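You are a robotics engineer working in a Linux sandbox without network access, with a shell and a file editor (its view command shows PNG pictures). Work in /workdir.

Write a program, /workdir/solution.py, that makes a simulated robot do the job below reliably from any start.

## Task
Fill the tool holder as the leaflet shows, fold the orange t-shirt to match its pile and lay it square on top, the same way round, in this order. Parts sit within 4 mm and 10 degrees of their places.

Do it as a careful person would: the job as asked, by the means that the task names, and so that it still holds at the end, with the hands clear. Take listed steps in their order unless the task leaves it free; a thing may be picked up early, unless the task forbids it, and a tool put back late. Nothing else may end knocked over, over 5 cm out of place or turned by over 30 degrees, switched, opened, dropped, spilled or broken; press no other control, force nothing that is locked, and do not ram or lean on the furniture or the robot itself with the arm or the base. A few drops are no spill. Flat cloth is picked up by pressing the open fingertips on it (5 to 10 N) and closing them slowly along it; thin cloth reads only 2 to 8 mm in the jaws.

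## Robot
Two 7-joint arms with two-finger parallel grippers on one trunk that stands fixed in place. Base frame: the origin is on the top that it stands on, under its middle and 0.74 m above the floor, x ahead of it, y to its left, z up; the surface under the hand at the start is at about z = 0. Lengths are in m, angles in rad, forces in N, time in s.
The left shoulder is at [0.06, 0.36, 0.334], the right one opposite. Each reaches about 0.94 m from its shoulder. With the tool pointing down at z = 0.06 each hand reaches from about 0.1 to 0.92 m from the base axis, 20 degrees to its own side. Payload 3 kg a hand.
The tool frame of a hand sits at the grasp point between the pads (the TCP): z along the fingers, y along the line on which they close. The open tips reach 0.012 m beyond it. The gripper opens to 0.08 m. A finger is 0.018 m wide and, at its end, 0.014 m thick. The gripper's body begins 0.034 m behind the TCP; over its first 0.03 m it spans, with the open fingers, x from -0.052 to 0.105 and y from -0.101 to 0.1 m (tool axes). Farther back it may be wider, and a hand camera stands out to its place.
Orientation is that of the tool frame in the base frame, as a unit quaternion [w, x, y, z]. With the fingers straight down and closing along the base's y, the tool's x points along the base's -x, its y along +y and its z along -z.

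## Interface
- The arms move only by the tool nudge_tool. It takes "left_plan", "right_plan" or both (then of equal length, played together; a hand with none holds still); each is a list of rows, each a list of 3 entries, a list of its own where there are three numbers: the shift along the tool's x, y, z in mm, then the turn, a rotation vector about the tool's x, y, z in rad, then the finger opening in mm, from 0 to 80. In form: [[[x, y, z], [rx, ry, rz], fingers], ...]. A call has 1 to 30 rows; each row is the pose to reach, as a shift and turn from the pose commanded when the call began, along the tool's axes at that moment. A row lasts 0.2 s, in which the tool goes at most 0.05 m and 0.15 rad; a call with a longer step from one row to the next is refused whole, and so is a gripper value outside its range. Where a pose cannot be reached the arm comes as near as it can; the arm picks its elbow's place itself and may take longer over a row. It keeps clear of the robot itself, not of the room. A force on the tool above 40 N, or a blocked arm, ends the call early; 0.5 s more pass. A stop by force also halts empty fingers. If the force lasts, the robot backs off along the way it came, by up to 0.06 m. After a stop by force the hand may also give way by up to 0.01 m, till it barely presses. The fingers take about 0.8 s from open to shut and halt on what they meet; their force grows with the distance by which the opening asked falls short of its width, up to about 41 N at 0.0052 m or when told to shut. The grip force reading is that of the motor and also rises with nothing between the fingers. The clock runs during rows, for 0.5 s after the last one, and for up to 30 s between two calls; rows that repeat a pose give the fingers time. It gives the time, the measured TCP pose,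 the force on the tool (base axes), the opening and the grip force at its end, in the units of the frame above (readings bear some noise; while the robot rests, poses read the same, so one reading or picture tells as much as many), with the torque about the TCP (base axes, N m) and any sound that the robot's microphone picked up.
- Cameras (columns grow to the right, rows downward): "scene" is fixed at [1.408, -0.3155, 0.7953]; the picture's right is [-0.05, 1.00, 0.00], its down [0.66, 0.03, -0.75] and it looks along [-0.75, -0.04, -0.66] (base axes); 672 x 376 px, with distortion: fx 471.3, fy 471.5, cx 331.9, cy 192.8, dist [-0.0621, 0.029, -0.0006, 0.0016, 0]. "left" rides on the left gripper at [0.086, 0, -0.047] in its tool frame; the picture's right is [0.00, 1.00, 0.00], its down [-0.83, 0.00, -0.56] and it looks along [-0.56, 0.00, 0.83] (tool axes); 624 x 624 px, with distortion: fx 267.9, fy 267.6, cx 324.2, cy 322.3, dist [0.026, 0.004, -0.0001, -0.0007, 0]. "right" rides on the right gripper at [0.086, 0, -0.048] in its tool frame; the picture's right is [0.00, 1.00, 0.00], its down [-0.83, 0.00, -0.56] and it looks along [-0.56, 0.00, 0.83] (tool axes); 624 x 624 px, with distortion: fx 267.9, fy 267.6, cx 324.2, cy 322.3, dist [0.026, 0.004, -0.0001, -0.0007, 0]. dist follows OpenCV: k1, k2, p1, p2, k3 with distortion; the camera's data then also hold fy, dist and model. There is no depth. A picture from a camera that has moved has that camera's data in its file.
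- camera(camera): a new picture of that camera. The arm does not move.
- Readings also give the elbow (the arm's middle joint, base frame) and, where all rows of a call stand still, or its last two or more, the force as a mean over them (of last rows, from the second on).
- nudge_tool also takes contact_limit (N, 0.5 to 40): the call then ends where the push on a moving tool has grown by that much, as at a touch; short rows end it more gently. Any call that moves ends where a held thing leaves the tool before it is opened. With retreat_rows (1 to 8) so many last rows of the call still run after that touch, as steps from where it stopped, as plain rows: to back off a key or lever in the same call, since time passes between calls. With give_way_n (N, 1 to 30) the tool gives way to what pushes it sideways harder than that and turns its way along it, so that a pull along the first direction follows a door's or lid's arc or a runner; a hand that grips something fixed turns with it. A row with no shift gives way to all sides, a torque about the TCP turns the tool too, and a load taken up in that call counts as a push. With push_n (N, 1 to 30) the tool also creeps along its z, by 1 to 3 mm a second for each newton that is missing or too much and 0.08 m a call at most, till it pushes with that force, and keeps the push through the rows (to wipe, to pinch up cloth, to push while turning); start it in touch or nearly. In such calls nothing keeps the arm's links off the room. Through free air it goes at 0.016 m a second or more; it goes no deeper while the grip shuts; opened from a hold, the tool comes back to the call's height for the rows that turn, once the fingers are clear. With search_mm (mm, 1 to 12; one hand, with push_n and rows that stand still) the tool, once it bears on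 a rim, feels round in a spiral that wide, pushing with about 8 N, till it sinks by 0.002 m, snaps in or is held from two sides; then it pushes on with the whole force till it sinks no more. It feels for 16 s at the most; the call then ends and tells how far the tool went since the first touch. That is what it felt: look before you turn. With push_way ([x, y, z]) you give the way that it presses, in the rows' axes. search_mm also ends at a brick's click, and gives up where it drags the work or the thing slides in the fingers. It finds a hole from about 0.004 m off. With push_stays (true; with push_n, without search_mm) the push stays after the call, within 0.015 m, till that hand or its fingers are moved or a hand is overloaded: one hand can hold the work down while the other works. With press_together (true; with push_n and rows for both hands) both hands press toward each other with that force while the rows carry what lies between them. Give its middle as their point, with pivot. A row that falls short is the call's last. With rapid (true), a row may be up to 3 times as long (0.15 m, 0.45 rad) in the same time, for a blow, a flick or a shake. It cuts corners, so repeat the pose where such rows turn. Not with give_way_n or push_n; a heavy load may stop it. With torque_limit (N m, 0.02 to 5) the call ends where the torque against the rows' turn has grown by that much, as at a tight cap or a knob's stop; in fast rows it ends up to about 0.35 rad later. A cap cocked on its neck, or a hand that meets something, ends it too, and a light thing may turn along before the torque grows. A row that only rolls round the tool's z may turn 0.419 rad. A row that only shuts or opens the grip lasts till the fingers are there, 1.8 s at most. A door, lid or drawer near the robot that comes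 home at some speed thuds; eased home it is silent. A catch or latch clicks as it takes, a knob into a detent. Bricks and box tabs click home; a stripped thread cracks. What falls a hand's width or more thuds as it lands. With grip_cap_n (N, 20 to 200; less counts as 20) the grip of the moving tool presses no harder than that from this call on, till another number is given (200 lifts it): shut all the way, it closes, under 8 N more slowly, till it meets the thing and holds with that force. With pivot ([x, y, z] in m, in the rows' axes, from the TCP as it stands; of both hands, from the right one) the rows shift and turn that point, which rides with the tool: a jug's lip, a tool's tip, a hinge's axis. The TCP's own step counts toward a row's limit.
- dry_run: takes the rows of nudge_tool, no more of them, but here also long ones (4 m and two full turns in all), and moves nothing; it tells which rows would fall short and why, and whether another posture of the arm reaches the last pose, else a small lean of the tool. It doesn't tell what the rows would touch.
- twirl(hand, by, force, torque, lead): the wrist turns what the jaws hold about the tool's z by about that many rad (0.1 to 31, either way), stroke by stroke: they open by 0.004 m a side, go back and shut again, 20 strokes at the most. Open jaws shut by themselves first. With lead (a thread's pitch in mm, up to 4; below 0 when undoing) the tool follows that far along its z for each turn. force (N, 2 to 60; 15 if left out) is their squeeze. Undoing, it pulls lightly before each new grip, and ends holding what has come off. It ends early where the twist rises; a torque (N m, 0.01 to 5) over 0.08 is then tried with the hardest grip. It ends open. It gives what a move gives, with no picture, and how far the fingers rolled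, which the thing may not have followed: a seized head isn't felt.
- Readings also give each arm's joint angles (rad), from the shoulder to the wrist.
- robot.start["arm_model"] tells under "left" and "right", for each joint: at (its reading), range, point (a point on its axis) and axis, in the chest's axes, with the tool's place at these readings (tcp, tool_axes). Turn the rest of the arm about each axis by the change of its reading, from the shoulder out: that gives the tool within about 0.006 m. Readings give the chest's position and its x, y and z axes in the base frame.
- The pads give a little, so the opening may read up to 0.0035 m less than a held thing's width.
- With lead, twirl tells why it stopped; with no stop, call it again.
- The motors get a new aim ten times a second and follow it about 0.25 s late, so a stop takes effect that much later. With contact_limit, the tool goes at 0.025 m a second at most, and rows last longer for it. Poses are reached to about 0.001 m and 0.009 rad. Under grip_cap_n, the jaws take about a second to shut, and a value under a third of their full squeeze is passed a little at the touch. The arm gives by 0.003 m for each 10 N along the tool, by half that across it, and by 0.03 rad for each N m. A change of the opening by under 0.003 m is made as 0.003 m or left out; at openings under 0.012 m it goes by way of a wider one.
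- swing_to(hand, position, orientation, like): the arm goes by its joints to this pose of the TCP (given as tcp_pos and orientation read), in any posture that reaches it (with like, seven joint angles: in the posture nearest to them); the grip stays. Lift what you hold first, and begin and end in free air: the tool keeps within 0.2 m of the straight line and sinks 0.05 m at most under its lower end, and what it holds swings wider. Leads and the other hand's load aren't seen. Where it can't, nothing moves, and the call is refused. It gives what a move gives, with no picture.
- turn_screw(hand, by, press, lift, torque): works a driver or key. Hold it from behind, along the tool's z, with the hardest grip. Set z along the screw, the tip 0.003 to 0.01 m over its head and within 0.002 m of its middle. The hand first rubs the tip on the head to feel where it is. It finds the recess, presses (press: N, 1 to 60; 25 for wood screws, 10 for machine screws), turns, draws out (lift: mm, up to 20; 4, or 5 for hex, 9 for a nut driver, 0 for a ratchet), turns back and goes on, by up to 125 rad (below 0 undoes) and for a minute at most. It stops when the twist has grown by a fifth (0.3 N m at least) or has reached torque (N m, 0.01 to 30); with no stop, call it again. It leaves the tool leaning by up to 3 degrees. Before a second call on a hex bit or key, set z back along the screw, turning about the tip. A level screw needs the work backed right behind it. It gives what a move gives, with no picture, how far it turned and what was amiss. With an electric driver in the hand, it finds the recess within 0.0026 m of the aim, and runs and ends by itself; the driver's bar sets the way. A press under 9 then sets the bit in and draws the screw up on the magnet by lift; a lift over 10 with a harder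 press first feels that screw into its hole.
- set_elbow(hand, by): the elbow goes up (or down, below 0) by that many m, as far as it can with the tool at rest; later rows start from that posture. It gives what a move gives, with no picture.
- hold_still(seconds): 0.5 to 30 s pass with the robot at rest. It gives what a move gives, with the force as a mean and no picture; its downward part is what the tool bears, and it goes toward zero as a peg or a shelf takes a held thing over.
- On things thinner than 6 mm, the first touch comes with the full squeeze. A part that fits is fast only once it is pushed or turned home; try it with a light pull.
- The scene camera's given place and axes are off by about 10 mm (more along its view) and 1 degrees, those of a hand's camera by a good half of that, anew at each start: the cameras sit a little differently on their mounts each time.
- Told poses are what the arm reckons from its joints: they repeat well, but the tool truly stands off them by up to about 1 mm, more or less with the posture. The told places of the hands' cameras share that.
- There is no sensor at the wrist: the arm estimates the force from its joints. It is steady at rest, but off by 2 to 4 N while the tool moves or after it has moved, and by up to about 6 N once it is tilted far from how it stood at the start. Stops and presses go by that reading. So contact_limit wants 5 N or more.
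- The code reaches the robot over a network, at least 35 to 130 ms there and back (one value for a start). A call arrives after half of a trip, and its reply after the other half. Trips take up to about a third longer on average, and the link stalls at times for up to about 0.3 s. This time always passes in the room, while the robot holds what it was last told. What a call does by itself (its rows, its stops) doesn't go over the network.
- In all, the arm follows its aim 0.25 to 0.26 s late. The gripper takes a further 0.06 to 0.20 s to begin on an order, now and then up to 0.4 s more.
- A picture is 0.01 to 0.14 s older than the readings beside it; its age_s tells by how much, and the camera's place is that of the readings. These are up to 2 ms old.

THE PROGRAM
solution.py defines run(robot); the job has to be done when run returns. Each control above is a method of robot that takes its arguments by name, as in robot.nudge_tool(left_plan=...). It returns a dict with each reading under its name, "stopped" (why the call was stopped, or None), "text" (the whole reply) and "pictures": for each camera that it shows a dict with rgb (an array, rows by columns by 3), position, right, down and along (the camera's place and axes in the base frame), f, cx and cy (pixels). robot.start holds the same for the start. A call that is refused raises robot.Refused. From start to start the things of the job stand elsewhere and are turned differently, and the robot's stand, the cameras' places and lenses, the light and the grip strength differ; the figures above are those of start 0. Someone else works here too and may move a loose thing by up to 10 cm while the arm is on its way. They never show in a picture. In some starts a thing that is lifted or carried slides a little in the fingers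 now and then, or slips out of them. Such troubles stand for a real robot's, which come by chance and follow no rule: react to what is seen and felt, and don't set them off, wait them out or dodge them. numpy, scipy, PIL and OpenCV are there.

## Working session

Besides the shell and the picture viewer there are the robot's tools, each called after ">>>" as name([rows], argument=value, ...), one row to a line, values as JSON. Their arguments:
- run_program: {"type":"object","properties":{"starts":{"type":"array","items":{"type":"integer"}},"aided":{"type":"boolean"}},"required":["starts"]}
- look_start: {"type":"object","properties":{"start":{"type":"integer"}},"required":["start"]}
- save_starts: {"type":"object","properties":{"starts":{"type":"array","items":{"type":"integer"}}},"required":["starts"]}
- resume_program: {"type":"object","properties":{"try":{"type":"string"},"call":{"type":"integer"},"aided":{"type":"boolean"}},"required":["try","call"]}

Start 0 reads:
clock: 0.0
left_tcp_pos: [0.6073, 0.0454, 0.2679]
left_orientation: [-0.001, 0.0, 1.0, 0.0]
left_contact_force: [0.0, 0.0, 0.0]
left_torque: [0.0, 0.0, 0.0]
left_width: 0.08
left_gripper_force: 0.0
left_joint angles: [0.428, 0.311, 0.103, 1.824, -0.037, 1.011, 0.545]
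left_elbow: [0.2149, 0.2798, 0.6101]
right_tcp_pos: [0.6944, -0.3599, 0.2674]
right_orientation: [0.0, 0.0, 1.0, 0.0]
right_contact_force: [0.0, 0.0, 0.0]
right_torque: [0.0, 0.0, 0.0]
right_width: 0.08
right_gripper_force: 0.1
right_joint angles: [0.014, 0.319, -0.016, 1.812, 0.007, 1.012, -0.003]
right_elbow: [0.2369, -0.3591, 0.608]
chest position: [-0.0, 0.0, 0.334]
chest axes: [[1.0, 0.0, 0.0], [0.0, 1.0, 0.0], [0.0, 0.0, 1.0]]
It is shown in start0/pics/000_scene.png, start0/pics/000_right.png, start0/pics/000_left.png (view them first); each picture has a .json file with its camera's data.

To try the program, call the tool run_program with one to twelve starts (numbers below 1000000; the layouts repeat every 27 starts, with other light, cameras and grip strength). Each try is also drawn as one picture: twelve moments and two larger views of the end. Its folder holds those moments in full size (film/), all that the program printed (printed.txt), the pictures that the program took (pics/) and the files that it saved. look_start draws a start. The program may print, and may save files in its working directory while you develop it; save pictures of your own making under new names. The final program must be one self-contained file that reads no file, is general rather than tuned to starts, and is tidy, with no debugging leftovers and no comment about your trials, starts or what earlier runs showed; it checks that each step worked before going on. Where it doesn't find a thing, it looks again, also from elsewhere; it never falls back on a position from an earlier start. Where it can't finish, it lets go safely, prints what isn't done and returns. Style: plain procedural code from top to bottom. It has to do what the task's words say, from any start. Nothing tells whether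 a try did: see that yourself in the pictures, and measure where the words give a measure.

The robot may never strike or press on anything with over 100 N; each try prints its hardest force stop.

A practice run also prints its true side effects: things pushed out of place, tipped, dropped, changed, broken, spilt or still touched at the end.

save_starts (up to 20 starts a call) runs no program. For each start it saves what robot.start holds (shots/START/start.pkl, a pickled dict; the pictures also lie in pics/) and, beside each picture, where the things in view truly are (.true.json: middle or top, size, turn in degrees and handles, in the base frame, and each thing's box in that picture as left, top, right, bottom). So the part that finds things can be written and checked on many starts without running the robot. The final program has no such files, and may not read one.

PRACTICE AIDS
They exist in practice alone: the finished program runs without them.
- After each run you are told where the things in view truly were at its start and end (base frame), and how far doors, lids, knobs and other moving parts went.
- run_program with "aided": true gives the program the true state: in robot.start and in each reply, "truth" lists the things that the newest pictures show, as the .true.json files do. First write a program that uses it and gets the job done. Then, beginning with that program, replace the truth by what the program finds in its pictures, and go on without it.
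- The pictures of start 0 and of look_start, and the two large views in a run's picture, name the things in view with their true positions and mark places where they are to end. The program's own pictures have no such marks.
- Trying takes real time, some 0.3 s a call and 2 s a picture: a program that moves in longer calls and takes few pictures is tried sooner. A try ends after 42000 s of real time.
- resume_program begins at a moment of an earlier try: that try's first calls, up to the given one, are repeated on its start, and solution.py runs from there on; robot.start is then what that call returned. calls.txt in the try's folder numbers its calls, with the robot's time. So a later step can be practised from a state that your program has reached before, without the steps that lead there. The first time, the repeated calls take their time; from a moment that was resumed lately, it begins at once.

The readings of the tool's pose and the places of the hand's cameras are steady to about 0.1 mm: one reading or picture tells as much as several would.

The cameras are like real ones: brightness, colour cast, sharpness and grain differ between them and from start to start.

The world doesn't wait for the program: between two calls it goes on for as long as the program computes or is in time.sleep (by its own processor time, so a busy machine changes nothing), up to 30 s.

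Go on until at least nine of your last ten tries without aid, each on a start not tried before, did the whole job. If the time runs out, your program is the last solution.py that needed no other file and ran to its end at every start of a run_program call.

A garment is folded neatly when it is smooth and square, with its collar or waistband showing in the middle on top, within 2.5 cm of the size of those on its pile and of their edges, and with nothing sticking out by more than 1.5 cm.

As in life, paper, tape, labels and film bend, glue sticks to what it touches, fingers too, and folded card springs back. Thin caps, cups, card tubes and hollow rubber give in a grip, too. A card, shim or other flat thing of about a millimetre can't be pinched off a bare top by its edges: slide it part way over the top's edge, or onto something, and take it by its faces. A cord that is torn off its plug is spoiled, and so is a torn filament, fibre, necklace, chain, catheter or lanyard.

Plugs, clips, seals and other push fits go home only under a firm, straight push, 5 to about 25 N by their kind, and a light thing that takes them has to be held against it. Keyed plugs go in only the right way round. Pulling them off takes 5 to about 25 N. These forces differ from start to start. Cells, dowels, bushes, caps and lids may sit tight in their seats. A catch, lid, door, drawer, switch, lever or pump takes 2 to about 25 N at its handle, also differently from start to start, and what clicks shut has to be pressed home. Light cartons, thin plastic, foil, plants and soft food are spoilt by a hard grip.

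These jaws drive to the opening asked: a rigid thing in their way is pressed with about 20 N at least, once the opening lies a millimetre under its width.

```bash
cd /workdir; ls -laR . | head -50; cat start0/pics/*.json; nproc; free -g; python3 -V; pip list 2>/dev/null
```

```text
.:
total 16
drwxr-xr-x  4 agent agent 4096 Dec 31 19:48 .
drwxr-xr-x 22 root  root  4096 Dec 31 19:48 ..
drwxr-xr-x  2 agent agent 4096 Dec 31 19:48 pics
drwxr-xr-x  3 agent agent 4096 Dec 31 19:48 start0

./pics:
total 8
drwxr-xr-x 2 agent agent 4096 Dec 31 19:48 .
drwxr-xr-x 4 agent agent 4096 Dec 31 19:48 ..

./start0:
total 12
drwxr-xr-x 3 agent agent 4096 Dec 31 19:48 .
drwxr-xr-x 4 agent agent 4096 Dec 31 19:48 ..
drwxr-xr-x 2 agent agent 4096 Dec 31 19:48 pics

./start0/pics:
total 1388
drwxr-xr-x 2 agent agent   4096 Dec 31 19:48 .
drwxr-xr-x 3 agent agent   4096 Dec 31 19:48 ..
-rw-r--r-- 1 agent agent    273 Jan  1  1970 000_left.json
-rw-r--r-- 1 agent agent 494089 Jan  1  1970 000_left.png
-rw-r--r-- 1 agent agent    272 Jan  1  1970 000_right.json
-rw-r--r-- 1 agent agent 533583 Jan  1  1970 000_right.png
-rw-r--r-- 1 agent agent    276 Jan  1  1970 000_scene.json
-rw-r--r-- 1 agent agent 366426 Jan  1  1970 000_scene.png
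{"position": [0.5214, 0.0453, 0.3155], "right": [0.0003, 1.0, -0.0006], "down": [0.8278, 0.0001, 0.5611], "along": [0.5611, -0.0007, -0.8278], "f": 267.9, "cx": 324.2, "cy": 322.3, "fy": 267.6, "dist": [0.026, 0.004, -0.0001, -0.0007, 0], "model": "radial", "age_s": 0.022}{"position": [0.6084, -0.3599, 0.3146], "right": [0.0002, 1.0, -0.0004], "down": [0.8275, -0.0, 0.5614], "along": [0.5614, -0.0004, -0.8275], "f": 267.9, "cx": 324.2, "cy": 322.3, "fy": 267.6, "dist": [0.026, 0.004, -0.0001, -0.0007, 0], "model": "radial", "age_s": 0.039}{"position": [1.408, -0.3155, 0.7953], "right": [-0.0503, 0.9987, 0.0], "down": [0.6569, 0.0331, -0.7532], "along": [-0.7523, -0.0379, -0.6577], "f": 471.3, "cx": 331.9, "cy": 192.8, "fy": 471.5, "dist": [-0.0621, 0.029, -0.0006, 0.0016, 0], "model": "radial", "age_s": 0.061}2
               total        used        free      shared  buff/cache   available
Mem:               3           0           3           0           0           3
Swap:              0           0           0
Python 3.13.15
```

View /workdir/start0/pics/000_scene.png

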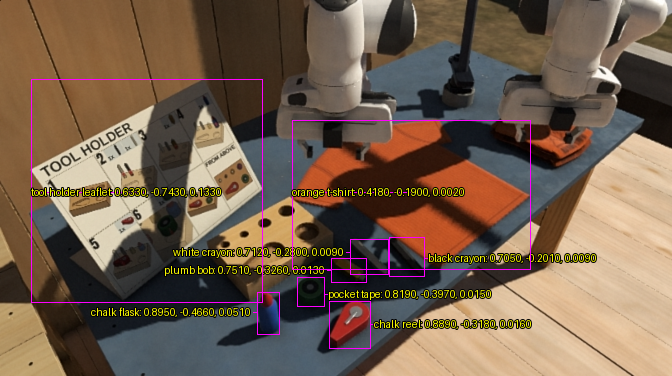

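View /workdir/start0/pics/000_right.png

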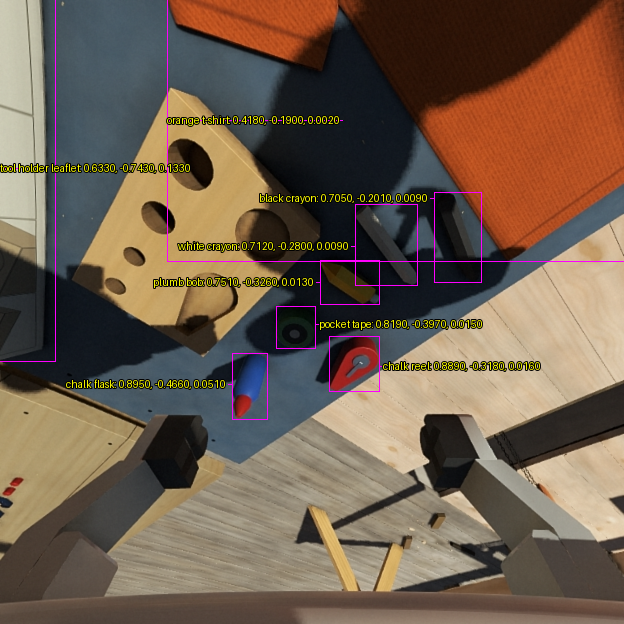

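View /workdir/start0/pics/000_left.png

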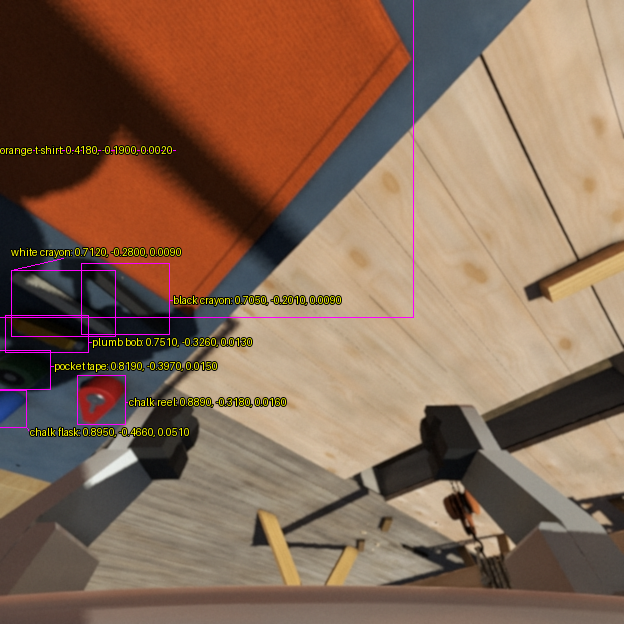

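>>> save_starts(starts=[0,1,2,3,4,5,6,7,8,9,10,11,12,13,14,15,16,17,18,19])

```text
shots/0: start.pkl, pics/000_scene.true.json, pics/000_right.true.json, pics/000_left.true.json
shots/1: start.pkl, pics/000_scene.true.json, pics/000_right.true.json, pics/000_left.true.json
shots/2: start.pkl, pics/000_scene.true.json, pics/000_right.true.json, pics/000_left.true.json
shots/3: start.pkl, pics/000_scene.true.json, pics/000_right.true.json, pics/000_left.true.json
shots/4: start.pkl, pics/000_scene.true.json, pics/000_right.true.json, pics/000_left.true.json
shots/5: start.pkl, pics/000_scene.true.json, pics/000_right.true.json, pics/000_left.true.json
shots/6: start.pkl, pics/000_scene.true.json, pics/000_right.true.json, pics/000_left.true.json
shots/7: start.pkl, pics/000_scene.true.json, pics/000_right.true.json, pics/000_left.true.json
shots/8: start.pkl, pics/000_scene.true.json, pics/000_right.true.json, pics/000_left.true.json
shots/9: start.pkl, pics/000_scene.true.json, pics/000_right.true.json, pics/000_left.true.json
shots/10: start.pkl, pics/000_scene.true.json, pics/000_right.true.json, pics/000_left.true.json
shots/11: start.pkl, pics/000_scene.true.json, pics/000_right.true.json, pics/000_left.true.json
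shots/12: start.pkl, pics/000_scene.true.json, pics/000_right.true.json, pics/000_left.true.json
shots/13: start.pkl, pics/000_scene.true.json, pics/000_right.true.json, pics/000_left.true.json
shots/14: start.pkl, pics/000_scene.true.json, pics/000_right.true.json, pics/000_left.true.json
shots/15: start.pkl, pics/000_scene.true.json, pics/000_right.true.json, pics/000_left.true.json
shots/16: start.pkl, pics/000_scene.true.json, pics/000_right.true.json, pics/000_left.true.json
shots/17: start.pkl, pics/000_scene.true.json, pics/000_right.true.json, pics/000_left.true.json
shots/18: start.pkl, pics/000_scene.true.json, pics/000_right.true.json, pics/000_left.true.json
shots/19: start.pkl, pics/000_scene.true.json, pics/000_right.true.json, pics/000_left.true.json
```

>>> look_start(start=1)

```text
clock: 0.0
left_tcp_pos: [0.5816, 0.0312, 0.3638]
left_orientation: [0.0, 0.0, 1.0, 0.0]
left_contact_force: [0.0, 0.0, 0.0]
left_torque: [0.0, 0.0, 0.0]
left_width: 0.0799
left_gripper_force: 0.0
left_joint angles: [0.508, 0.187, 0.059, 1.744, -0.012, 1.211, 0.571]
left_elbow: [0.1798, 0.2879, 0.629]
right_tcp_pos: [0.4463, -0.5327, 0.3034]
right_orientation: [-0.001, -0.002, 1.0, 0.0]
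right_contact_force: [0.0, 0.0, 0.0]
right_torque: [0.0, 0.0, 0.0]
right_width: 0.0799
right_gripper_force: 0.1
right_joint angles: [-0.429, -0.342, 0.009, 2.513, 0.003, 0.972, -0.426]
right_elbow: [0.0348, -0.348, 0.6589]
chest position: [0.0001, 0.0002, 0.3339]
chest axes: [[1.0, -0.0002, 0.0], [0.0002, 1.0, 0.0], [0.0, 0.0, 1.0]]
pictures: runs/002_start1/pics/000_scene.png, runs/002_start1/pics/000_right.png, runs/002_start1/pics/000_left.png
```

>>> save_starts(starts=[20,21,22,23,24,25,26,27,28,29,30,31,32,33,34,35,36,37,38,39])

```text
shots/20: start.pkl, pics/000_scene.true.json, pics/000_right.true.json, pics/000_left.true.json
shots/21: start.pkl, pics/000_scene.true.json, pics/000_right.true.json, pics/000_left.true.json
shots/22: start.pkl, pics/000_scene.true.json, pics/000_right.true.json, pics/000_left.true.json
shots/23: start.pkl, pics/000_scene.true.json, pics/000_right.true.json, pics/000_left.true.json
shots/24: start.pkl, pics/000_scene.true.json, pics/000_right.true.json, pics/000_left.true.json
shots/25: start.pkl, pics/000_scene.true.json, pics/000_right.true.json, pics/000_left.true.json
shots/26: start.pkl, pics/000_scene.true.json, pics/000_right.true.json, pics/000_left.true.json
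shots/27: start.pkl, pics/000_scene.true.json, pics/000_right.true.json, pics/000_left.true.json
shots/28: start.pkl, pics/000_scene.true.json, pics/000_right.true.json, pics/000_left.true.json
shots/29: start.pkl, pics/000_scene.true.json, pics/000_right.true.json, pics/000_left.true.json
shots/30: start.pkl, pics/000_scene.true.json, pics/000_right.true.json, pics/000_left.true.json
shots/31: start.pkl, pics/000_scene.true.json, pics/000_right.true.json, pics/000_left.true.json
shots/32: start.pkl, pics/000_scene.true.json, pics/000_right.true.json, pics/000_left.true.json
shots/33: start.pkl, pics/000_scene.true.json, pics/000_right.true.json, pics/000_left.true.json
shots/34: start.pkl, pics/000_scene.true.json, pics/000_right.true.json, pics/000_left.true.json
shots/35: start.pkl, pics/000_scene.true.json, pics/000_right.true.json, pics/000_left.true.json
shots/36: start.pkl, pics/000_scene.true.json, pics/000_right.true.json, pics/000_left.true.json
shots/37: start.pkl, pics/000_scene.true.json, pics/000_right.true.json, pics/000_left.true.json
shots/38: start.pkl, pics/000_scene.true.json, pics/000_right.true.json, pics/000_left.true.json
shots/39: start.pkl, pics/000_scene.true.json, pics/000_right.true.json, pics/000_left.true.json
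```

View /workdir/runs/002_start1/pics/000_scene.png

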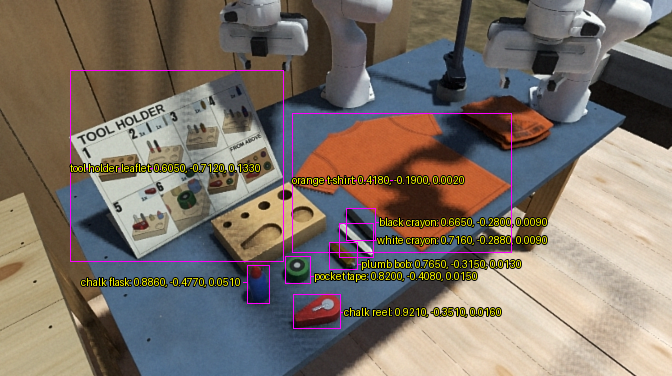

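```bash
cd /workdir; mkdir -p tmp; cat > tmp/sheet.py <<'E'
import pickle,json,numpy as np,cv2
for k in range(3):
    ims=[]
    for s in range(k*9,k*9+9):
        d=pickle.load(open(f'shots/{s}/start.pkl','rb'))
        im=d['pictures']['scene']['rgb'][...,::-1].copy()
        cv2.putText(im,str(s),(5,25),0,0.9,(0,255,255),2)
        ims.append(im)
    cv2.imwrite(f'tmp/sheet{k}.png',np.vstack([np.hstack(ims[i*3:i*3+3]) for i in range(3)]))
for s in range(40):
    t={}
    for c in ['scene','right','left']:
        for th in json.load(open(f'shots/{s}/pics/000_{c}.true.json'))['things']:
            t[th['name']]=th
    d=pickle.load(open(f'shots/{s}/start.pkl','rb'))
    print(s,d['left_tcp_pos'],d['right_tcp_pos'],d['pictures']['scene']['position'],d['pictures']['scene']['f'],d['pictures']['right']['f'])
    if s<27:
      for n,th in sorted(t.items()):
        print('   ',n,th['centre'],th.get('size'),th.get('yaw'),th.get('tilt'),th.get('own_corners',''),th.get('neck',''))
E
python3 tmp/sheet.py
```

```text
0 [0.6073, 0.0454, 0.2679] [0.6944, -0.3599, 0.2674] [ 1.408  -0.3155  0.7953] 471.3 267.9
    black crayon [0.705, -0.201, 0.009] [0.02, 0.017, 0.112] 123.0 90  
    chalk flask [0.895, -0.466, 0.051] [0.036, 0.036, 0.102] 118.0 0  
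    chalk reel [0.889, -0.318, 0.016] [0.098, 0.052, 0.032] 146.0 0  
    orange t-shirt [0.418, -0.19, 0.002] None None None [[0.473, 0.122, 0.002], [0.73, -0.136, 0.003], [0.522, -0.474, 0.003], [0.134, -0.086, 0.003]] [0.26, -0.349, 0.002]
    plumb bob [0.751, -0.326, 0.013] [0.029, 0.025, 0.089] 144.0 90  
    pocket tape [0.819, -0.397, 0.015] [0.052, 0.052, 0.03] 154.0 0  
    tool holder leaflet [0.633, -0.743, 0.133] [0.42, 0.193, 0.265] 149.0 0  
    white crayon [0.712, -0.28, 0.009] [0.02, 0.017, 0.112] 130.0 90  
1 [0.5816, 0.0312, 0.3638] [0.4463, -0.5327, 0.3034] [ 1.3858 -0.2723  0.7842] 427.8 267.9
    black crayon [0.665, -0.28, 0.009] [0.02, 0.017, 0.112] 128.0 90  
    chalk flask [0.886, -0.477, 0.051] [0.036, 0.036, 0.102] 122.0 0  
    chalk reel [0.921, -0.351, 0.016] [0.098, 0.052, 0.032] 121.0 0  
    orange t-shirt [0.418, -0.19, 0.002] None None None [[0.473, 0.122, 0.002], [0.73, -0.136, 0.003], [0.522, -0.474, 0.003], [0.134, -0.086, 0.003]] [0.259, -0.349, 0.002]
    plumb bob [0.765, -0.315, 0.013] [0.029, 0.025, 0.089] 134.0 90  
    pocket tape [0.82, -0.408, 0.015] [0.052, 0.052, 0.03] 146.0 0  
    tool holder leaflet [0.605, -0.712, 0.133] [0.42, 0.193, 0.265] 139.0 0  
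    white crayon [0.716, -0.288, 0.009] [0.02, 0.017, 0.112] 134.0 90  
2 [0.64, 0.0352, 0.2703] [0.4724, -0.4774, 0.3032] [ 1.4066 -0.3008  0.8021] 478.7 267.9
    black crayon [0.661, -0.269, 0.009] [0.02, 0.017, 0.112] 133.0 90  
    chalk flask [0.9, -0.477, 0.051] [0.036, 0.036, 0.102] 157.0 0  
    chalk reel [0.88, -0.347, 0.016] [0.098, 0.052, 0.032] 143.0 0  
    orange t-shirt [0.418, -0.19, 0.002] None None None [[0.473, 0.122, 0.002], [0.73, -0.136, 0.003], [0.522, -0.474, 0.003], [0.134, -0.086, 0.003]] [0.259, -0.349, 0.002]
    plumb bob [0.751, -0.324, 0.013] [0.029, 0.025, 0.089] 132.0 90  
    pocket tape [0.802, -0.402, 0.015] [0.052, 0.052, 0.03] 140.0 0  
    tool holder leaflet [0.52, -0.769, 0.133] [0.42, 0.193, 0.265] 137.0 0  
    white crayon [0.741, -0.263, 0.009] [0.02, 0.017, 0.112] 135.0 90  
3 [0.5888, -0.0614, 0.2888] [0.4091, -0.4836, 0.3656] [ 1.3061 -0.4577  0.9149] 431.6 267.9
    black crayon [0.645, -0.344, 0.009] [0.02, 0.017, 0.112] 133.0 90  
    chalk flask [0.867, -0.498, 0.051] [0.036, 0.036, 0.102] 106.0 0  
    chalk reel [0.875, -0.331, 0.016] [0.098, 0.052, 0.032] 138.0 0  
    orange t-shirt [0.418, -0.19, 0.002] None None None [[0.473, 0.122, 0.002], [0.73, -0.136, 0.003], [0.522, -0.474, 0.003], [0.134, -0.086, 0.003]] [0.26, -0.349, 0.002]
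    plumb bob [0.768, -0.311, 0.013] [0.029, 0.025, 0.089] 125.0 90  
    pocket tape [0.825, -0.422, 0.015] [0.052, 0.052, 0.03] 147.0 0  
    tool holder leaflet [0.579, -0.757, 0.133] [0.42, 0.193, 0.265] 131.0 0  
    white crayon [0.75, -0.253, 0.009] [0.02, 0.017, 0.112] 130.0 90  
4 [0.5433, 0.0028, 0.3173] [0.4291, -0.5168, 0.2717] [ 1.4629 -0.2679  1.1683] 479.0 267.9
    black crayon [0.685, -0.227, 0.009] [0.02, 0.017, 0.112] 123.0 90  
    chalk flask [0.882, -0.496, 0.051] [0.036, 0.036, 0.102] 157.0 0  
    chalk reel [0.917, -0.369, 0.016] [0.098, 0.052, 0.032] 139.0 0  
    orange t-shirt [0.418, -0.19, 0.002] None None None [[0.473, 0.122, 0.002], [0.73, -0.136, 0.003], [0.522, -0.474, 0.003], [0.134, -0.086, 0.003]] [0.259, -0.349, 0.002]
    plumb bob [0.774, -0.309, 0.013] [0.029, 0.025, 0.089] 143.0 90  
    pocket tape [0.826, -0.398, 0.015] [0.052, 0.052, 0.03] 112.0 0  
    tool holder leaflet [0.477, -0.733, 0.133] [0.42, 0.193, 0.265] 142.0 0  
    white crayon [0.713, -0.285, 0.009] [0.02, 0.017, 0.112] 137.0 90  
5 [0.5576, -0.0502, 0.3586] [0.4838, -0.4938, 0.2918] [0.9118 0.4119 0.7178] 479.0 267.9
    black crayon [0.635, -0.296, 0.009] [0.02, 0.017, 0.112] 135.0 90  
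    chalk flask [0.874, -0.427, 0.051] [0.036, 0.036, 0.102] 129.0 0  
    chalk reel [0.891, -0.337, 0.016] [0.098, 0.052, 0.032] 147.0 0  
    orange t-shirt [0.418, -0.19, 0.002] None None None [[0.473, 0.122, 0.002], [0.73, -0.136, 0.003], [0.522, -0.474, 0.003], [0.134, -0.086, 0.003]] [0.26, -0.349, 0.002]
    plumb bob [0.76, -0.316, 0.013] [0.029, 0.025, 0.089] 138.0 90  
    pocket tape [0.812, -0.389, 0.015] [0.052, 0.052, 0.03] 144.0 0  
    tool holder leaflet [0.521, -0.744, 0.133] [0.42, 0.193, 0.265] 118.0 0  
    white crayon [0.713, -0.276, 0.009] [0.02, 0.017, 0.112] 137.0 90  
6 [0.5904, 0.0522, 0.3317] [0.6946, -0.3603, 0.2416] [ 1.5134 -0.325   0.7356] 473.4 267.9
    black crayon [0.676, -0.253, 0.009] [0.02, 0.017, 0.112] 134.0 90  
    chalk flask [0.918, -0.465, 0.051] [0.036, 0.036, 0.102] 134.0 0  
    chalk reel [0.949, -0.332, 0.016] [0.098, 0.052, 0.032] 126.0 0  
    orange t-shirt [0.453, -0.155, 0.002] None None None [[0.508, 0.158, 0.002], [0.766, -0.1, 0.003], [0.558, -0.439, 0.003], [0.169, -0.051, 0.003]] [0.295, -0.313, 0.002]
    plumb bob [0.795, -0.298, 0.013] [0.029, 0.025, 0.089] 125.0 90  
    pocket tape [0.844, -0.376, 0.015] [0.052, 0.052, 0.03] 126.0 0  
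    tool holder leaflet [0.66, -0.696, 0.133] [0.42, 0.193, 0.265] 141.0 0  
    white crayon [0.74, -0.251, 0.009] [0.02, 0.017, 0.112] 135.0 90  
7 [0.6369, -0.0387, 0.3232] [0.4502, -0.4804, 0.3652] [ 1.1579 -0.655   0.9299] 441.7 267.9
    black crayon [0.61, -0.294, 0.009] [0.02, 0.017, 0.112] 129.0 90  
    chalk flask [0.902, -0.42, 0.051] [0.036, 0.036, 0.102] 171.0 0  
    chalk reel [0.879, -0.31, 0.016] [0.098, 0.052, 0.032] 119.0 0  
    orange t-shirt [0.418, -0.19, 0.002] None None None [[0.473, 0.122, 0.002], [0.73, -0.136, 0.003], [0.522, -0.474, 0.003], [0.134, -0.086, 0.003]] [0.26, -0.349, 0.002]
    plumb bob [0.765, -0.342, 0.013] [0.029, 0.025, 0.089] 133.0 90  
    pocket tape [0.827, -0.38, 0.015] [0.052, 0.052, 0.03] 128.0 0  
    tool holder leaflet [0.473, -0.727, 0.133] [0.42, 0.193, 0.265] 125.0 0  
    white crayon [0.68, -0.334, 0.009] [0.02, 0.017, 0.112] 123.0 90  
8 [0.6099, 0.0217, 0.3191] [0.5059, -0.4419, 0.258] [ 1.4406 -0.4339  0.816 ] 479.0 267.9
    black crayon [0.698, -0.199, 0.009] [0.02, 0.017, 0.112] 127.0 90  
    chalk flask [0.898, -0.471, 0.051] [0.036, 0.036, 0.102] 151.0 0  
    chalk reel [0.884, -0.314, 0.016] [0.098, 0.052, 0.032] 128.0 0  
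    orange t-shirt [0.418, -0.19, 0.002] None None None [[0.473, 0.122, 0.002], [0.73, -0.136, 0.003], [0.522, -0.474, 0.003], [0.134, -0.086, 0.003]] [0.259, -0.349, 0.002]
    plumb bob [0.759, -0.321, 0.013] [0.029, 0.025, 0.089] 127.0 90  
    pocket tape [0.82, -0.381, 0.015] [0.052, 0.052, 0.03] 156.0 0  
    tool holder leaflet [0.661, -0.74, 0.133] [0.42, 0.193, 0.265] 140.0 0  
    white crayon [0.678, -0.322, 0.009] [0.02, 0.017, 0.112] 124.0 90  
9 [0.5328, -0.0279, 0.2852] [0.3418, -0.4004, 0.318] [ 1.4486 -0.3994  0.7879] 479.0 267.9
    black crayon [0.668, -0.236, 0.009] [0.02, 0.017, 0.112] 139.0 90  
    chalk flask [0.886, -0.482, 0.051] [0.036, 0.036, 0.102] 151.0 0  
    chalk reel [0.866, -0.312, 0.016] [0.098, 0.052, 0.032] 130.0 0  
    orange t-shirt [0.418, -0.19, 0.002] None None None [[0.473, 0.122, 0.002], [0.73, -0.136, 0.003], [0.522, -0.474, 0.003], [0.134, -0.086, 0.003]] [0.26, -0.349, 0.002]
    plumb bob [0.759, -0.342, 0.013] [0.029, 0.025, 0.089] 129.0 90  
    pocket tape [0.817, -0.407, 0.015] [0.052, 0.052, 0.03] 144.0 0  
    white crayon [0.686, -0.307, 0.009] [0.02, 0.017, 0.112] 131.0 90  
10 [0.6778, 0.0376, 0.257] [0.4092, -0.4463, 0.3581] [ 1.1855 -0.582   0.8945] 414.1 267.9
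    black crayon [0.652, -0.271, 0.009] [0.02, 0.017, 0.112] 155.0 90  
    chalk flask [0.866, -0.541, 0.051] [0.036, 0.036, 0.102] 138.0 0  
    chalk reel [0.861, -0.289, 0.016] [0.098, 0.052, 0.032] 144.0 0  
    orange t-shirt [0.418, -0.19, 0.002] None None None [[0.473, 0.122, 0.002], [0.73, -0.136, 0.003], [0.522, -0.474, 0.003], [0.134, -0.086, 0.003]] [0.259, -0.349, 0.002]
    plumb bob [0.75, -0.335, 0.013] [0.029, 0.025, 0.089] 138.0 90  
    pocket tape [0.837, -0.404, 0.015] [0.052, 0.052, 0.03] 118.0 0  
    tool holder leaflet [0.452, -0.741, 0.133] [0.42, 0.193, 0.265] 141.0 0  
    white crayon [0.744, -0.264, 0.009] [0.02, 0.017, 0.112] 130.0 90  
11 [0.5604, 0.0098, 0.2866] [0.6943, -0.36, 0.2873] [ 1.4351 -0.1969  1.196 ] 479.0 267.9
    black crayon [0.624, -0.295, 0.009] [0.02, 0.017, 0.112] 116.0 90  
    chalk flask [0.878, -0.486, 0.051] [0.036, 0.036, 0.102] 130.0 0  
    chalk reel [0.9, -0.365, 0.016] [0.098, 0.052, 0.032] 123.0 0  
    orange t-shirt [0.418, -0.19, 0.002] None None None [[0.473, 0.122, 0.002], [0.73, -0.136, 0.003], [0.522, -0.474, 0.003], [0.134, -0.086, 0.003]] [0.26, -0.349, 0.002]
    plumb bob [0.785, -0.292, 0.013] [0.029, 0.025, 0.089] 140.0 90  
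    pocket tape [0.798, -0.385, 0.015] [0.052, 0.052, 0.03] 141.0 0  
    white crayon [0.729, -0.274, 0.009] [0.02, 0.017, 0.112] 132.0 90  
12 [0.6178, -0.0675, 0.2909] [0.6944, -0.36, 0.2905] [ 1.6875 -0.6808  0.8154] 479.0 267.9
    black crayon [0.712, -0.212, 0.009] [0.02, 0.017, 0.112] 139.0 90  
    chalk flask [0.903, -0.454, 0.051] [0.036, 0.036, 0.102] 130.0 0  
    chalk reel [0.878, -0.307, 0.016] [0.098, 0.052, 0.032] 147.0 0  
    orange t-shirt [0.418, -0.19, 0.002] None None None [[0.473, 0.122, 0.002], [0.73, -0.136, 0.003], [0.522, -0.474, 0.003], [0.134, -0.086, 0.003]] [0.26, -0.349, 0.002]
    plumb bob [0.743, -0.328, 0.013] [0.029, 0.025, 0.089] 134.0 90  
    pocket tape [0.844, -0.413, 0.015] [0.052, 0.052, 0.03] 114.0 0  
    white crayon [0.683, -0.315, 0.009] [0.02, 0.017, 0.112] 127.0 90  
13 [0.4843, 0.0062, 0.3072] [0.3365, -0.4534, 0.3255] [ 1.2804 -0.6625  0.7987] 421.6 267.9
    black crayon [0.603, -0.312, 0.009] [0.02, 0.017, 0.112] 123.0 90  
    chalk flask [0.841, -0.451, 0.051] [0.036, 0.036, 0.102] 129.0 0  
    chalk reel [0.888, -0.34, 0.016] [0.098, 0.052, 0.032] 153.0 0  
    folded orange t-shirt [0.23, 0.152, 0.01] [0.215, 0.244, 0.021] 132.0 0  
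    orange t-shirt [0.418, -0.19, 0.002] None None None [[0.473, 0.122, 0.002], [0.73, -0.136, 0.003], [0.522, -0.474, 0.003], [0.134, -0.086, 0.003]] [0.26, -0.349, 0.002]
    plumb bob [0.745, -0.33, 0.013] [0.029, 0.025, 0.089] 127.0 90  
    pocket tape [0.791, -0.383, 0.015] [0.052, 0.052, 0.03] 123.0 0  
    white crayon [0.724, -0.278, 0.009] [0.02, 0.017, 0.112] 128.0 90  
14 [0.5248, 0.0272, 0.3352] [0.4081, -0.4101, 0.3103] [ 1.3362 -0.6194  0.8321] 434.6 267.9
    black crayon [0.706, -0.221, 0.009] [0.02, 0.017, 0.112] 146.0 90  
    chalk flask [0.847, -0.463, 0.051] [0.036, 0.036, 0.102] 137.0 0  
    chalk reel [0.909, -0.362, 0.016] [0.098, 0.052, 0.032] 139.0 0  
    orange t-shirt [0.418, -0.19, 0.002] None None None [[0.473, 0.122, 0.002], [0.73, -0.136, 0.003], [0.522, -0.474, 0.003], [0.134, -0.086, 0.003]] [0.259, -0.349, 0.002]
    plumb bob [0.754, -0.33, 0.013] [0.029, 0.025, 0.089] 120.0 90  
    pocket tape [0.816, -0.406, 0.015] [0.052, 0.052, 0.03] 141.0 0  
    white crayon [0.737, -0.265, 0.009] [0.02, 0.017, 0.112] 141.0 90  
15 [0.6194, -0.0019, 0.3428] [0.3829, -0.3549, 0.3103] [ 1.2239 -0.6065  0.8568] 434.9 267.9
    black crayon [0.621, -0.283, 0.009] [0.02, 0.017, 0.112] 127.0 90  
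    chalk flask [0.868, -0.43, 0.051] [0.036, 0.036, 0.102] 115.0 0  
    chalk reel [0.901, -0.333, 0.016] [0.098, 0.052, 0.032] 120.0 0  
    orange t-shirt [0.418, -0.19, 0.002] None None None [[0.473, 0.122, 0.002], [0.73, -0.136, 0.003], [0.522, -0.474, 0.003], [0.134, -0.086, 0.003]] [0.26, -0.349, 0.002]
    plumb bob [0.75, -0.328, 0.013] [0.029, 0.025, 0.089] 131.0 90  
    pocket tape [0.806, -0.365, 0.015] [0.052, 0.052, 0.03] 140.0 0  
    tool holder leaflet [0.541, -0.692, 0.133] [0.42, 0.193, 0.265] 139.0 0  
    white crayon [0.727, -0.279, 0.009] [0.02, 0.017, 0.112] 128.0 90  
16 [0.4844, -0.0205, 0.2754] [0.3296, -0.4339, 0.3482] [ 1.2573 -0.6612  0.8826] 436.7 267.9
    black crayon [0.648, -0.254, 0.009] [0.02, 0.017, 0.112] 130.0 90  
    chalk flask [0.866, -0.433, 0.051] [0.036, 0.036, 0.102] 132.0 0  
    chalk reel [0.907, -0.34, 0.016] [0.098, 0.052, 0.032] 130.0 0  
    folded orange t-shirt [0.195, 0.141, 0.01] [0.215, 0.244, 0.021] 151.0 0  
    orange t-shirt [0.418, -0.19, 0.002] None None None [[0.473, 0.122, 0.002], [0.73, -0.136, 0.003], [0.522, -0.474, 0.003], [0.134, -0.086, 0.003]] [0.26, -0.349, 0.002]
    plumb bob [0.762, -0.334, 0.013] [0.029, 0.025, 0.089] 133.0 90  
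    pocket tape [0.83, -0.376, 0.015] [0.052, 0.052, 0.03] 130.0 0  
    white crayon [0.69, -0.322, 0.009] [0.02, 0.017, 0.112] 134.0 90  
17 [0.6062, -0.0632, 0.3281] [0.429, -0.4757, 0.3015] [ 1.4548 -0.6485  0.6624] 479.0 267.9
    black crayon [0.705, -0.292, 0.009] [0.02, 0.017, 0.112] 111.0 90  
    chalk flask [0.869, -0.452, 0.051] [0.036, 0.036, 0.102] 156.0 0  
    chalk reel [0.902, -0.355, 0.016] [0.098, 0.052, 0.032] 135.0 0  
    orange t-shirt [0.418, -0.19, 0.002] None None None [[0.473, 0.122, 0.002], [0.73, -0.136, 0.003], [0.522, -0.474, 0.003], [0.134, -0.086, 0.003]] [0.259, -0.349, 0.002]
    plumb bob [0.761, -0.337, 0.013] [0.029, 0.025, 0.089] 121.0 90  
    pocket tape [0.807, -0.401, 0.015] [0.052, 0.052, 0.03] 124.0 0  
    tool holder leaflet [0.586, -0.729, 0.133] [0.42, 0.193, 0.265] 131.0 0  
    white crayon [0.692, -0.195, 0.009] [0.02, 0.017, 0.112] 135.0 90  
18 [0.6341, 0.0359, 0.3378] [0.3668, -0.4014, 0.3524] [ 1.562  -0.4106  0.6999] 479.0 267.9
    black crayon [0.704, -0.221, 0.009] [0.02, 0.017, 0.112] 107.0 90  
    chalk flask [0.907, -0.448, 0.051] [0.036, 0.036, 0.102] 128.0 0  
    chalk reel [0.895, -0.321, 0.016] [0.098, 0.052, 0.032] 125.0 0  
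    orange t-shirt [0.418, -0.19, 0.002] None None None [[0.473, 0.122, 0.002], [0.73, -0.136, 0.003], [0.522, -0.474, 0.003], [0.134, -0.086, 0.003]] [0.259, -0.349, 0.002]
    plumb bob [0.765, -0.347, 0.013] [0.029, 0.025, 0.089] 135.0 90  
    pocket tape [0.823, -0.41, 0.015] [0.052, 0.052, 0.03] 141.0 0  
    white crayon [0.736, -0.306, 0.009] [0.02, 0.017, 0.112] 141.0 90  
19 [0.5361, -0.0176, 0.2595] [0.3277, -0.441, 0.3431] [ 1.2801 -0.7696  0.8073] 409.2 267.9
    black crayon [0.628, -0.303, 0.009] [0.02, 0.017, 0.112] 118.0 90  
    chalk flask [0.889, -0.442, 0.051] [0.036, 0.036, 0.102] 160.0 0  
    chalk reel [0.862, -0.3, 0.016] [0.098, 0.052, 0.032] 143.0 0  
    folded orange t-shirt [0.213, 0.16, 0.01] [0.215, 0.244, 0.021] 138.0 0  
    orange t-shirt [0.418, -0.19, 0.002] None None None [[0.473, 0.122, 0.002], [0.73, -0.136, 0.003], [0.522, -0.474, 0.003], [0.134, -0.086, 0.003]] [0.26, -0.349, 0.002]
    plumb bob [0.756, -0.34, 0.013] [0.029, 0.025, 0.089] 140.0 90  
    pocket tape [0.819, -0.406, 0.015] [0.052, 0.052, 0.03] 143.0 0  
    white crayon [0.755, -0.246, 0.009] [0.02, 0.017, 0.112] 144.0 90  
20 [0.533, 0.0169, 0.3034] [0.4623, -0.4881, 0.3055] [ 1.4914 -0.502   0.6623] 479.0 267.9
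    black crayon [0.655, -0.277, 0.009] [0.02, 0.017, 0.112] 142.0 90  
    chalk flask [0.872, -0.481, 0.051] [0.036, 0.036, 0.102] 133.0 0  
    chalk reel [0.899, -0.338, 0.016] [0.098, 0.052, 0.032] 124.0 0  
    folded orange t-shirt [0.202, 0.133, 0.031] [0.215, 0.244, 0.021] 127.0 0  
    orange t-shirt [0.418, -0.19, 0.002] None None None [[0.473, 0.122, 0.002], [0.73, -0.136, 0.003], [0.522, -0.474, 0.003], [0.134, -0.086, 0.003]] [0.259, -0.349, 0.002]
    plumb bob [0.756, -0.33, 0.013] [0.029, 0.025, 0.089] 136.0 90  
    pocket tape [0.83, -0.418, 0.015] [0.052, 0.052, 0.03] 136.0 0  
    tool holder leaflet [0.537, -0.767, 0.133] [0.42, 0.193, 0.265] 140.0 0  
    white crayon [0.718, -0.298, 0.009] [0.02, 0.017, 0.112] 142.0 90  
21 [0.5558, -0.0635, 0.333] [0.4916, -0.4352, 0.3262] [ 1.5886 -0.5186  1.1635] 479.0 267.9
    black crayon [0.705, -0.22, 0.009] [0.02, 0.017, 0.112] 149.0 90  
    chalk flask [0.903, -0.447, 0.051] [0.036, 0.036, 0.102] 147.0 0  
    chalk reel [0.919, -0.338, 0.016] [0.098, 0.052, 0.032] 131.0 0  
    orange t-shirt [0.418, -0.19, 0.002] None None None [[0.473, 0.122, 0.002], [0.73, -0.136, 0.003], [0.522, -0.474, 0.003], [0.134, -0.086, 0.003]] [0.259, -0.349, 0.002]
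    plumb bob [0.759, -0.335, 0.013] [0.029, 0.025, 0.089] 135.0 90  
    pocket tape [0.839, -0.404, 0.015] [0.052, 0.052, 0.03] 127.0 0  
    tool holder leaflet [0.619, -0.785, 0.133] [0.42, 0.193, 0.265] 140.0 0  
    white crayon [0.688, -0.312, 0.009] [0.02, 0.017, 0.112] 132.0 90  
22 [0.5554, 0.068, 0.2834] [0.6945, -0.3611, 0.2835] [ 1.7347 -0.5311  0.8943] 479.0 267.9
    black crayon [0.744, -0.176, 0.009] [0.02, 0.017, 0.112] 147.0 90  
    chalk flask [0.923, -0.422, 0.051] [0.036, 0.036, 0.102] 128.0 0  
    chalk reel [0.919, -0.308, 0.016] [0.098, 0.052, 0.032] 129.0 0  
    orange t-shirt [0.453, -0.155, 0.002] None None None [[0.508, 0.158, 0.002], [0.766, -0.1, 0.003], [0.558, -0.439, 0.003], [0.169, -0.051, 0.003]] [0.295, -0.313, 0.002]
    plumb bob [0.801, -0.303, 0.013] [0.029, 0.025, 0.089] 134.0 90  
    pocket tape [0.848, -0.377, 0.015] [0.052, 0.052, 0.03] 134.0 0  
    tool holder leaflet [0.559, -0.674, 0.133] [0.42, 0.193, 0.265] 139.0 0  
    white crayon [0.754, -0.245, 0.009] [0.02, 0.017, 0.112] 127.0 90  
23 [0.5574, -0.0463, 0.3321] [0.4049, -0.4334, 0.3457] [ 1.3373 -0.3007  0.8953] 396.8 267.9
    black crayon [0.703, -0.211, 0.009] [0.02, 0.017, 0.112] 132.0 90  
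    chalk flask [0.85, -0.455, 0.051] [0.036, 0.036, 0.102] 147.0 0  
    chalk reel [0.914, -0.352, 0.016] [0.098, 0.052, 0.032] 143.0 0  
    orange t-shirt [0.418, -0.19, 0.002] None None None [[0.473, 0.122, 0.002], [0.73, -0.136, 0.003], [0.522, -0.474, 0.003], [0.134, -0.086, 0.003]] [0.259, -0.349, 0.002]
    plumb bob [0.749, -0.32, 0.013] [0.029, 0.025, 0.089] 134.0 90  
    pocket tape [0.794, -0.385, 0.015] [0.052, 0.052, 0.03] 137.0 0  
    tool holder leaflet [0.563, -0.742, 0.133] [0.42, 0.193, 0.265] 136.0 0  
    white crayon [0.696, -0.306, 0.009] [0.02, 0.017, 0.112] 139.0 90  
24 [0.5313, -0.0579, 0.3313] [0.4952, -0.4451, 0.2943] [ 1.4717 -0.5812  0.7401] 479.0 267.9
    black crayon [0.672, -0.238, 0.009] [0.02, 0.017, 0.112] 152.0 90  
    chalk flask [0.863, -0.449, 0.051] [0.036, 0.036, 0.102] 139.0 0  
    chalk reel [0.913, -0.364, 0.016] [0.098, 0.052, 0.032] 113.0 0  
    orange t-shirt [0.418, -0.19, 0.002] None None None [[0.473, 0.122, 0.002], [0.73, -0.136, 0.003], [0.522, -0.474, 0.003], [0.134, -0.086, 0.003]] [0.259, -0.349, 0.002]
    plumb bob [0.754, -0.317, 0.013] [0.029, 0.025, 0.089] 138.0 90  
    pocket tape [0.796, -0.387, 0.015] [0.052, 0.052, 0.03] 158.0 0  
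    tool holder leaflet [0.625, -0.748, 0.133] [0.42, 0.193, 0.265] 134.0 0  
    white crayon [0.721, -0.282, 0.009] [0.02, 0.017, 0.112] 139.0 90  
25 [0.5227, 0.0303, 0.3107] [0.4981, -0.4522, 0.324] [ 1.4184 -0.3757  0.8377] 479.0 267.9
    black crayon [0.683, -0.24, 0.009] [0.02, 0.017, 0.112] 119.0 90  
    chalk flask [0.887, -0.47, 0.051] [0.036, 0.036, 0.102] 158.0 0  
    chalk reel [0.89, -0.322, 0.016] [0.098, 0.052, 0.032] 139.0 0  
    folded orange t-shirt [0.272, 0.145, 0.01] [0.215, 0.244, 0.021] 135.0 0  
    orange t-shirt [0.418, -0.19, 0.002] None None None [[0.473, 0.122, 0.002], [0.73, -0.136, 0.003], [0.522, -0.474, 0.003], [0.134, -0.086, 0.003]] [0.259, -0.349, 0.002]
    plumb bob [0.76, -0.322, 0.013] [0.029, 0.025, 0.089] 130.0 90  
    pocket tape [0.845, -0.394, 0.015] [0.052, 0.052, 0.03] 141.0 0  
    tool holder leaflet [0.596, -0.78, 0.133] [0.42, 0.193, 0.265] 141.0 0  
    white crayon [0.699, -0.308, 0.009] [0.02, 0.017, 0.112] 131.0 90  
26 [0.5428, -0.0164, 0.3022] [0.3881, -0.4861, 0.3029] [ 1.3258 -0.9021  0.7014] 420.1 267.9
    black crayon [0.653, -0.243, 0.009] [0.02, 0.017, 0.112] 140.0 90  
    chalk flask [0.899, -0.452, 0.051] [0.036, 0.036, 0.102] 115.0 0  
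    chalk reel [0.9, -0.321, 0.016] [0.098, 0.052, 0.032] 135.0 0  
    orange t-shirt [0.418, -0.19, 0.002] None None None [[0.473, 0.122, 0.002], [0.73, -0.136, 0.003], [0.522, -0.474, 0.003], [0.134, -0.086, 0.003]] [0.259, -0.349, 0.002]
    plumb bob [0.755, -0.328, 0.013] [0.029, 0.025, 0.089] 142.0 90  
    pocket tape [0.841, -0.413, 0.015] [0.052, 0.052, 0.03] 124.0 0  
    tool holder leaflet [0.595, -0.751, 0.133] [0.42, 0.193, 0.265] 115.0 0  
    white crayon [0.726, -0.279, 0.009] [0.02, 0.017, 0.112] 142.0 90  
27 [0.5381, -0.0173, 0.3278] [0.6944, -0.3602, 0.2407] [ 1.3065 -0.2868  0.8916] 448.5 267.9
28 [0.6376, -0.0252, 0.3202] [0.437, -0.5105, 0.331] [ 1.4066 -0.6016  0.6873] 453.5 267.9
29 [0.522, -0.0237, 0.3453] [0.4154, -0.4474, 0.2855] [ 1.4939 -0.2962  0.6887] 479.0 267.9
30 [0.5746, -0.0578, 0.2594] [0.344, -0.4116, 0.3479] [ 1.3975 -0.4857  0.8316] 471.4 267.9
31 [0.5851, 0.0429, 0.3129] [0.5076, -0.4618, 0.3215] [ 1.318  -0.5793  0.7646] 421.8 267.9
32 [0.5306, -0.0196, 0.2918] [0.3874, -0.4762, 0.3175] [ 1.7118 -0.7759  0.8802] 479.0 267.9
33 [0.6727, 0.0204, 0.3153] [0.6946, -0.359, 0.2407] [ 1.5641 -0.1625  1.1735] 479.0 267.9
34 [0.5304, -0.0096, 0.3257] [0.425, -0.5257, 0.2822] [ 1.438  -0.9297  1.0376] 479.0 267.9
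35 [0.4843, -0.0276, 0.3367] [0.494, -0.4541, 0.2647] [ 1.7204 -0.181   1.0428] 479.0 267.9
36 [0.6559, 0.015, 0.3475] [0.4215, -0.393, 0.321] [ 1.3381 -0.7018  0.7918] 462.1 267.9
37 [0.4854, -0.0094, 0.2866] [0.4405, -0.5185, 0.299] [ 1.317  -0.7369  0.6701] 446.9 267.9
38 [0.4853, -0.0048, 0.3471] [0.6945, -0.3599, 0.2415] [ 1.2283 -0.2173  0.921 ] 402.0 267.9
39 [0.5577, -0.0474, 0.3182] [0.6942, -0.3601, 0.2406] [ 1.5329 -0.2615  1.1   ] 479.0 267.9
```

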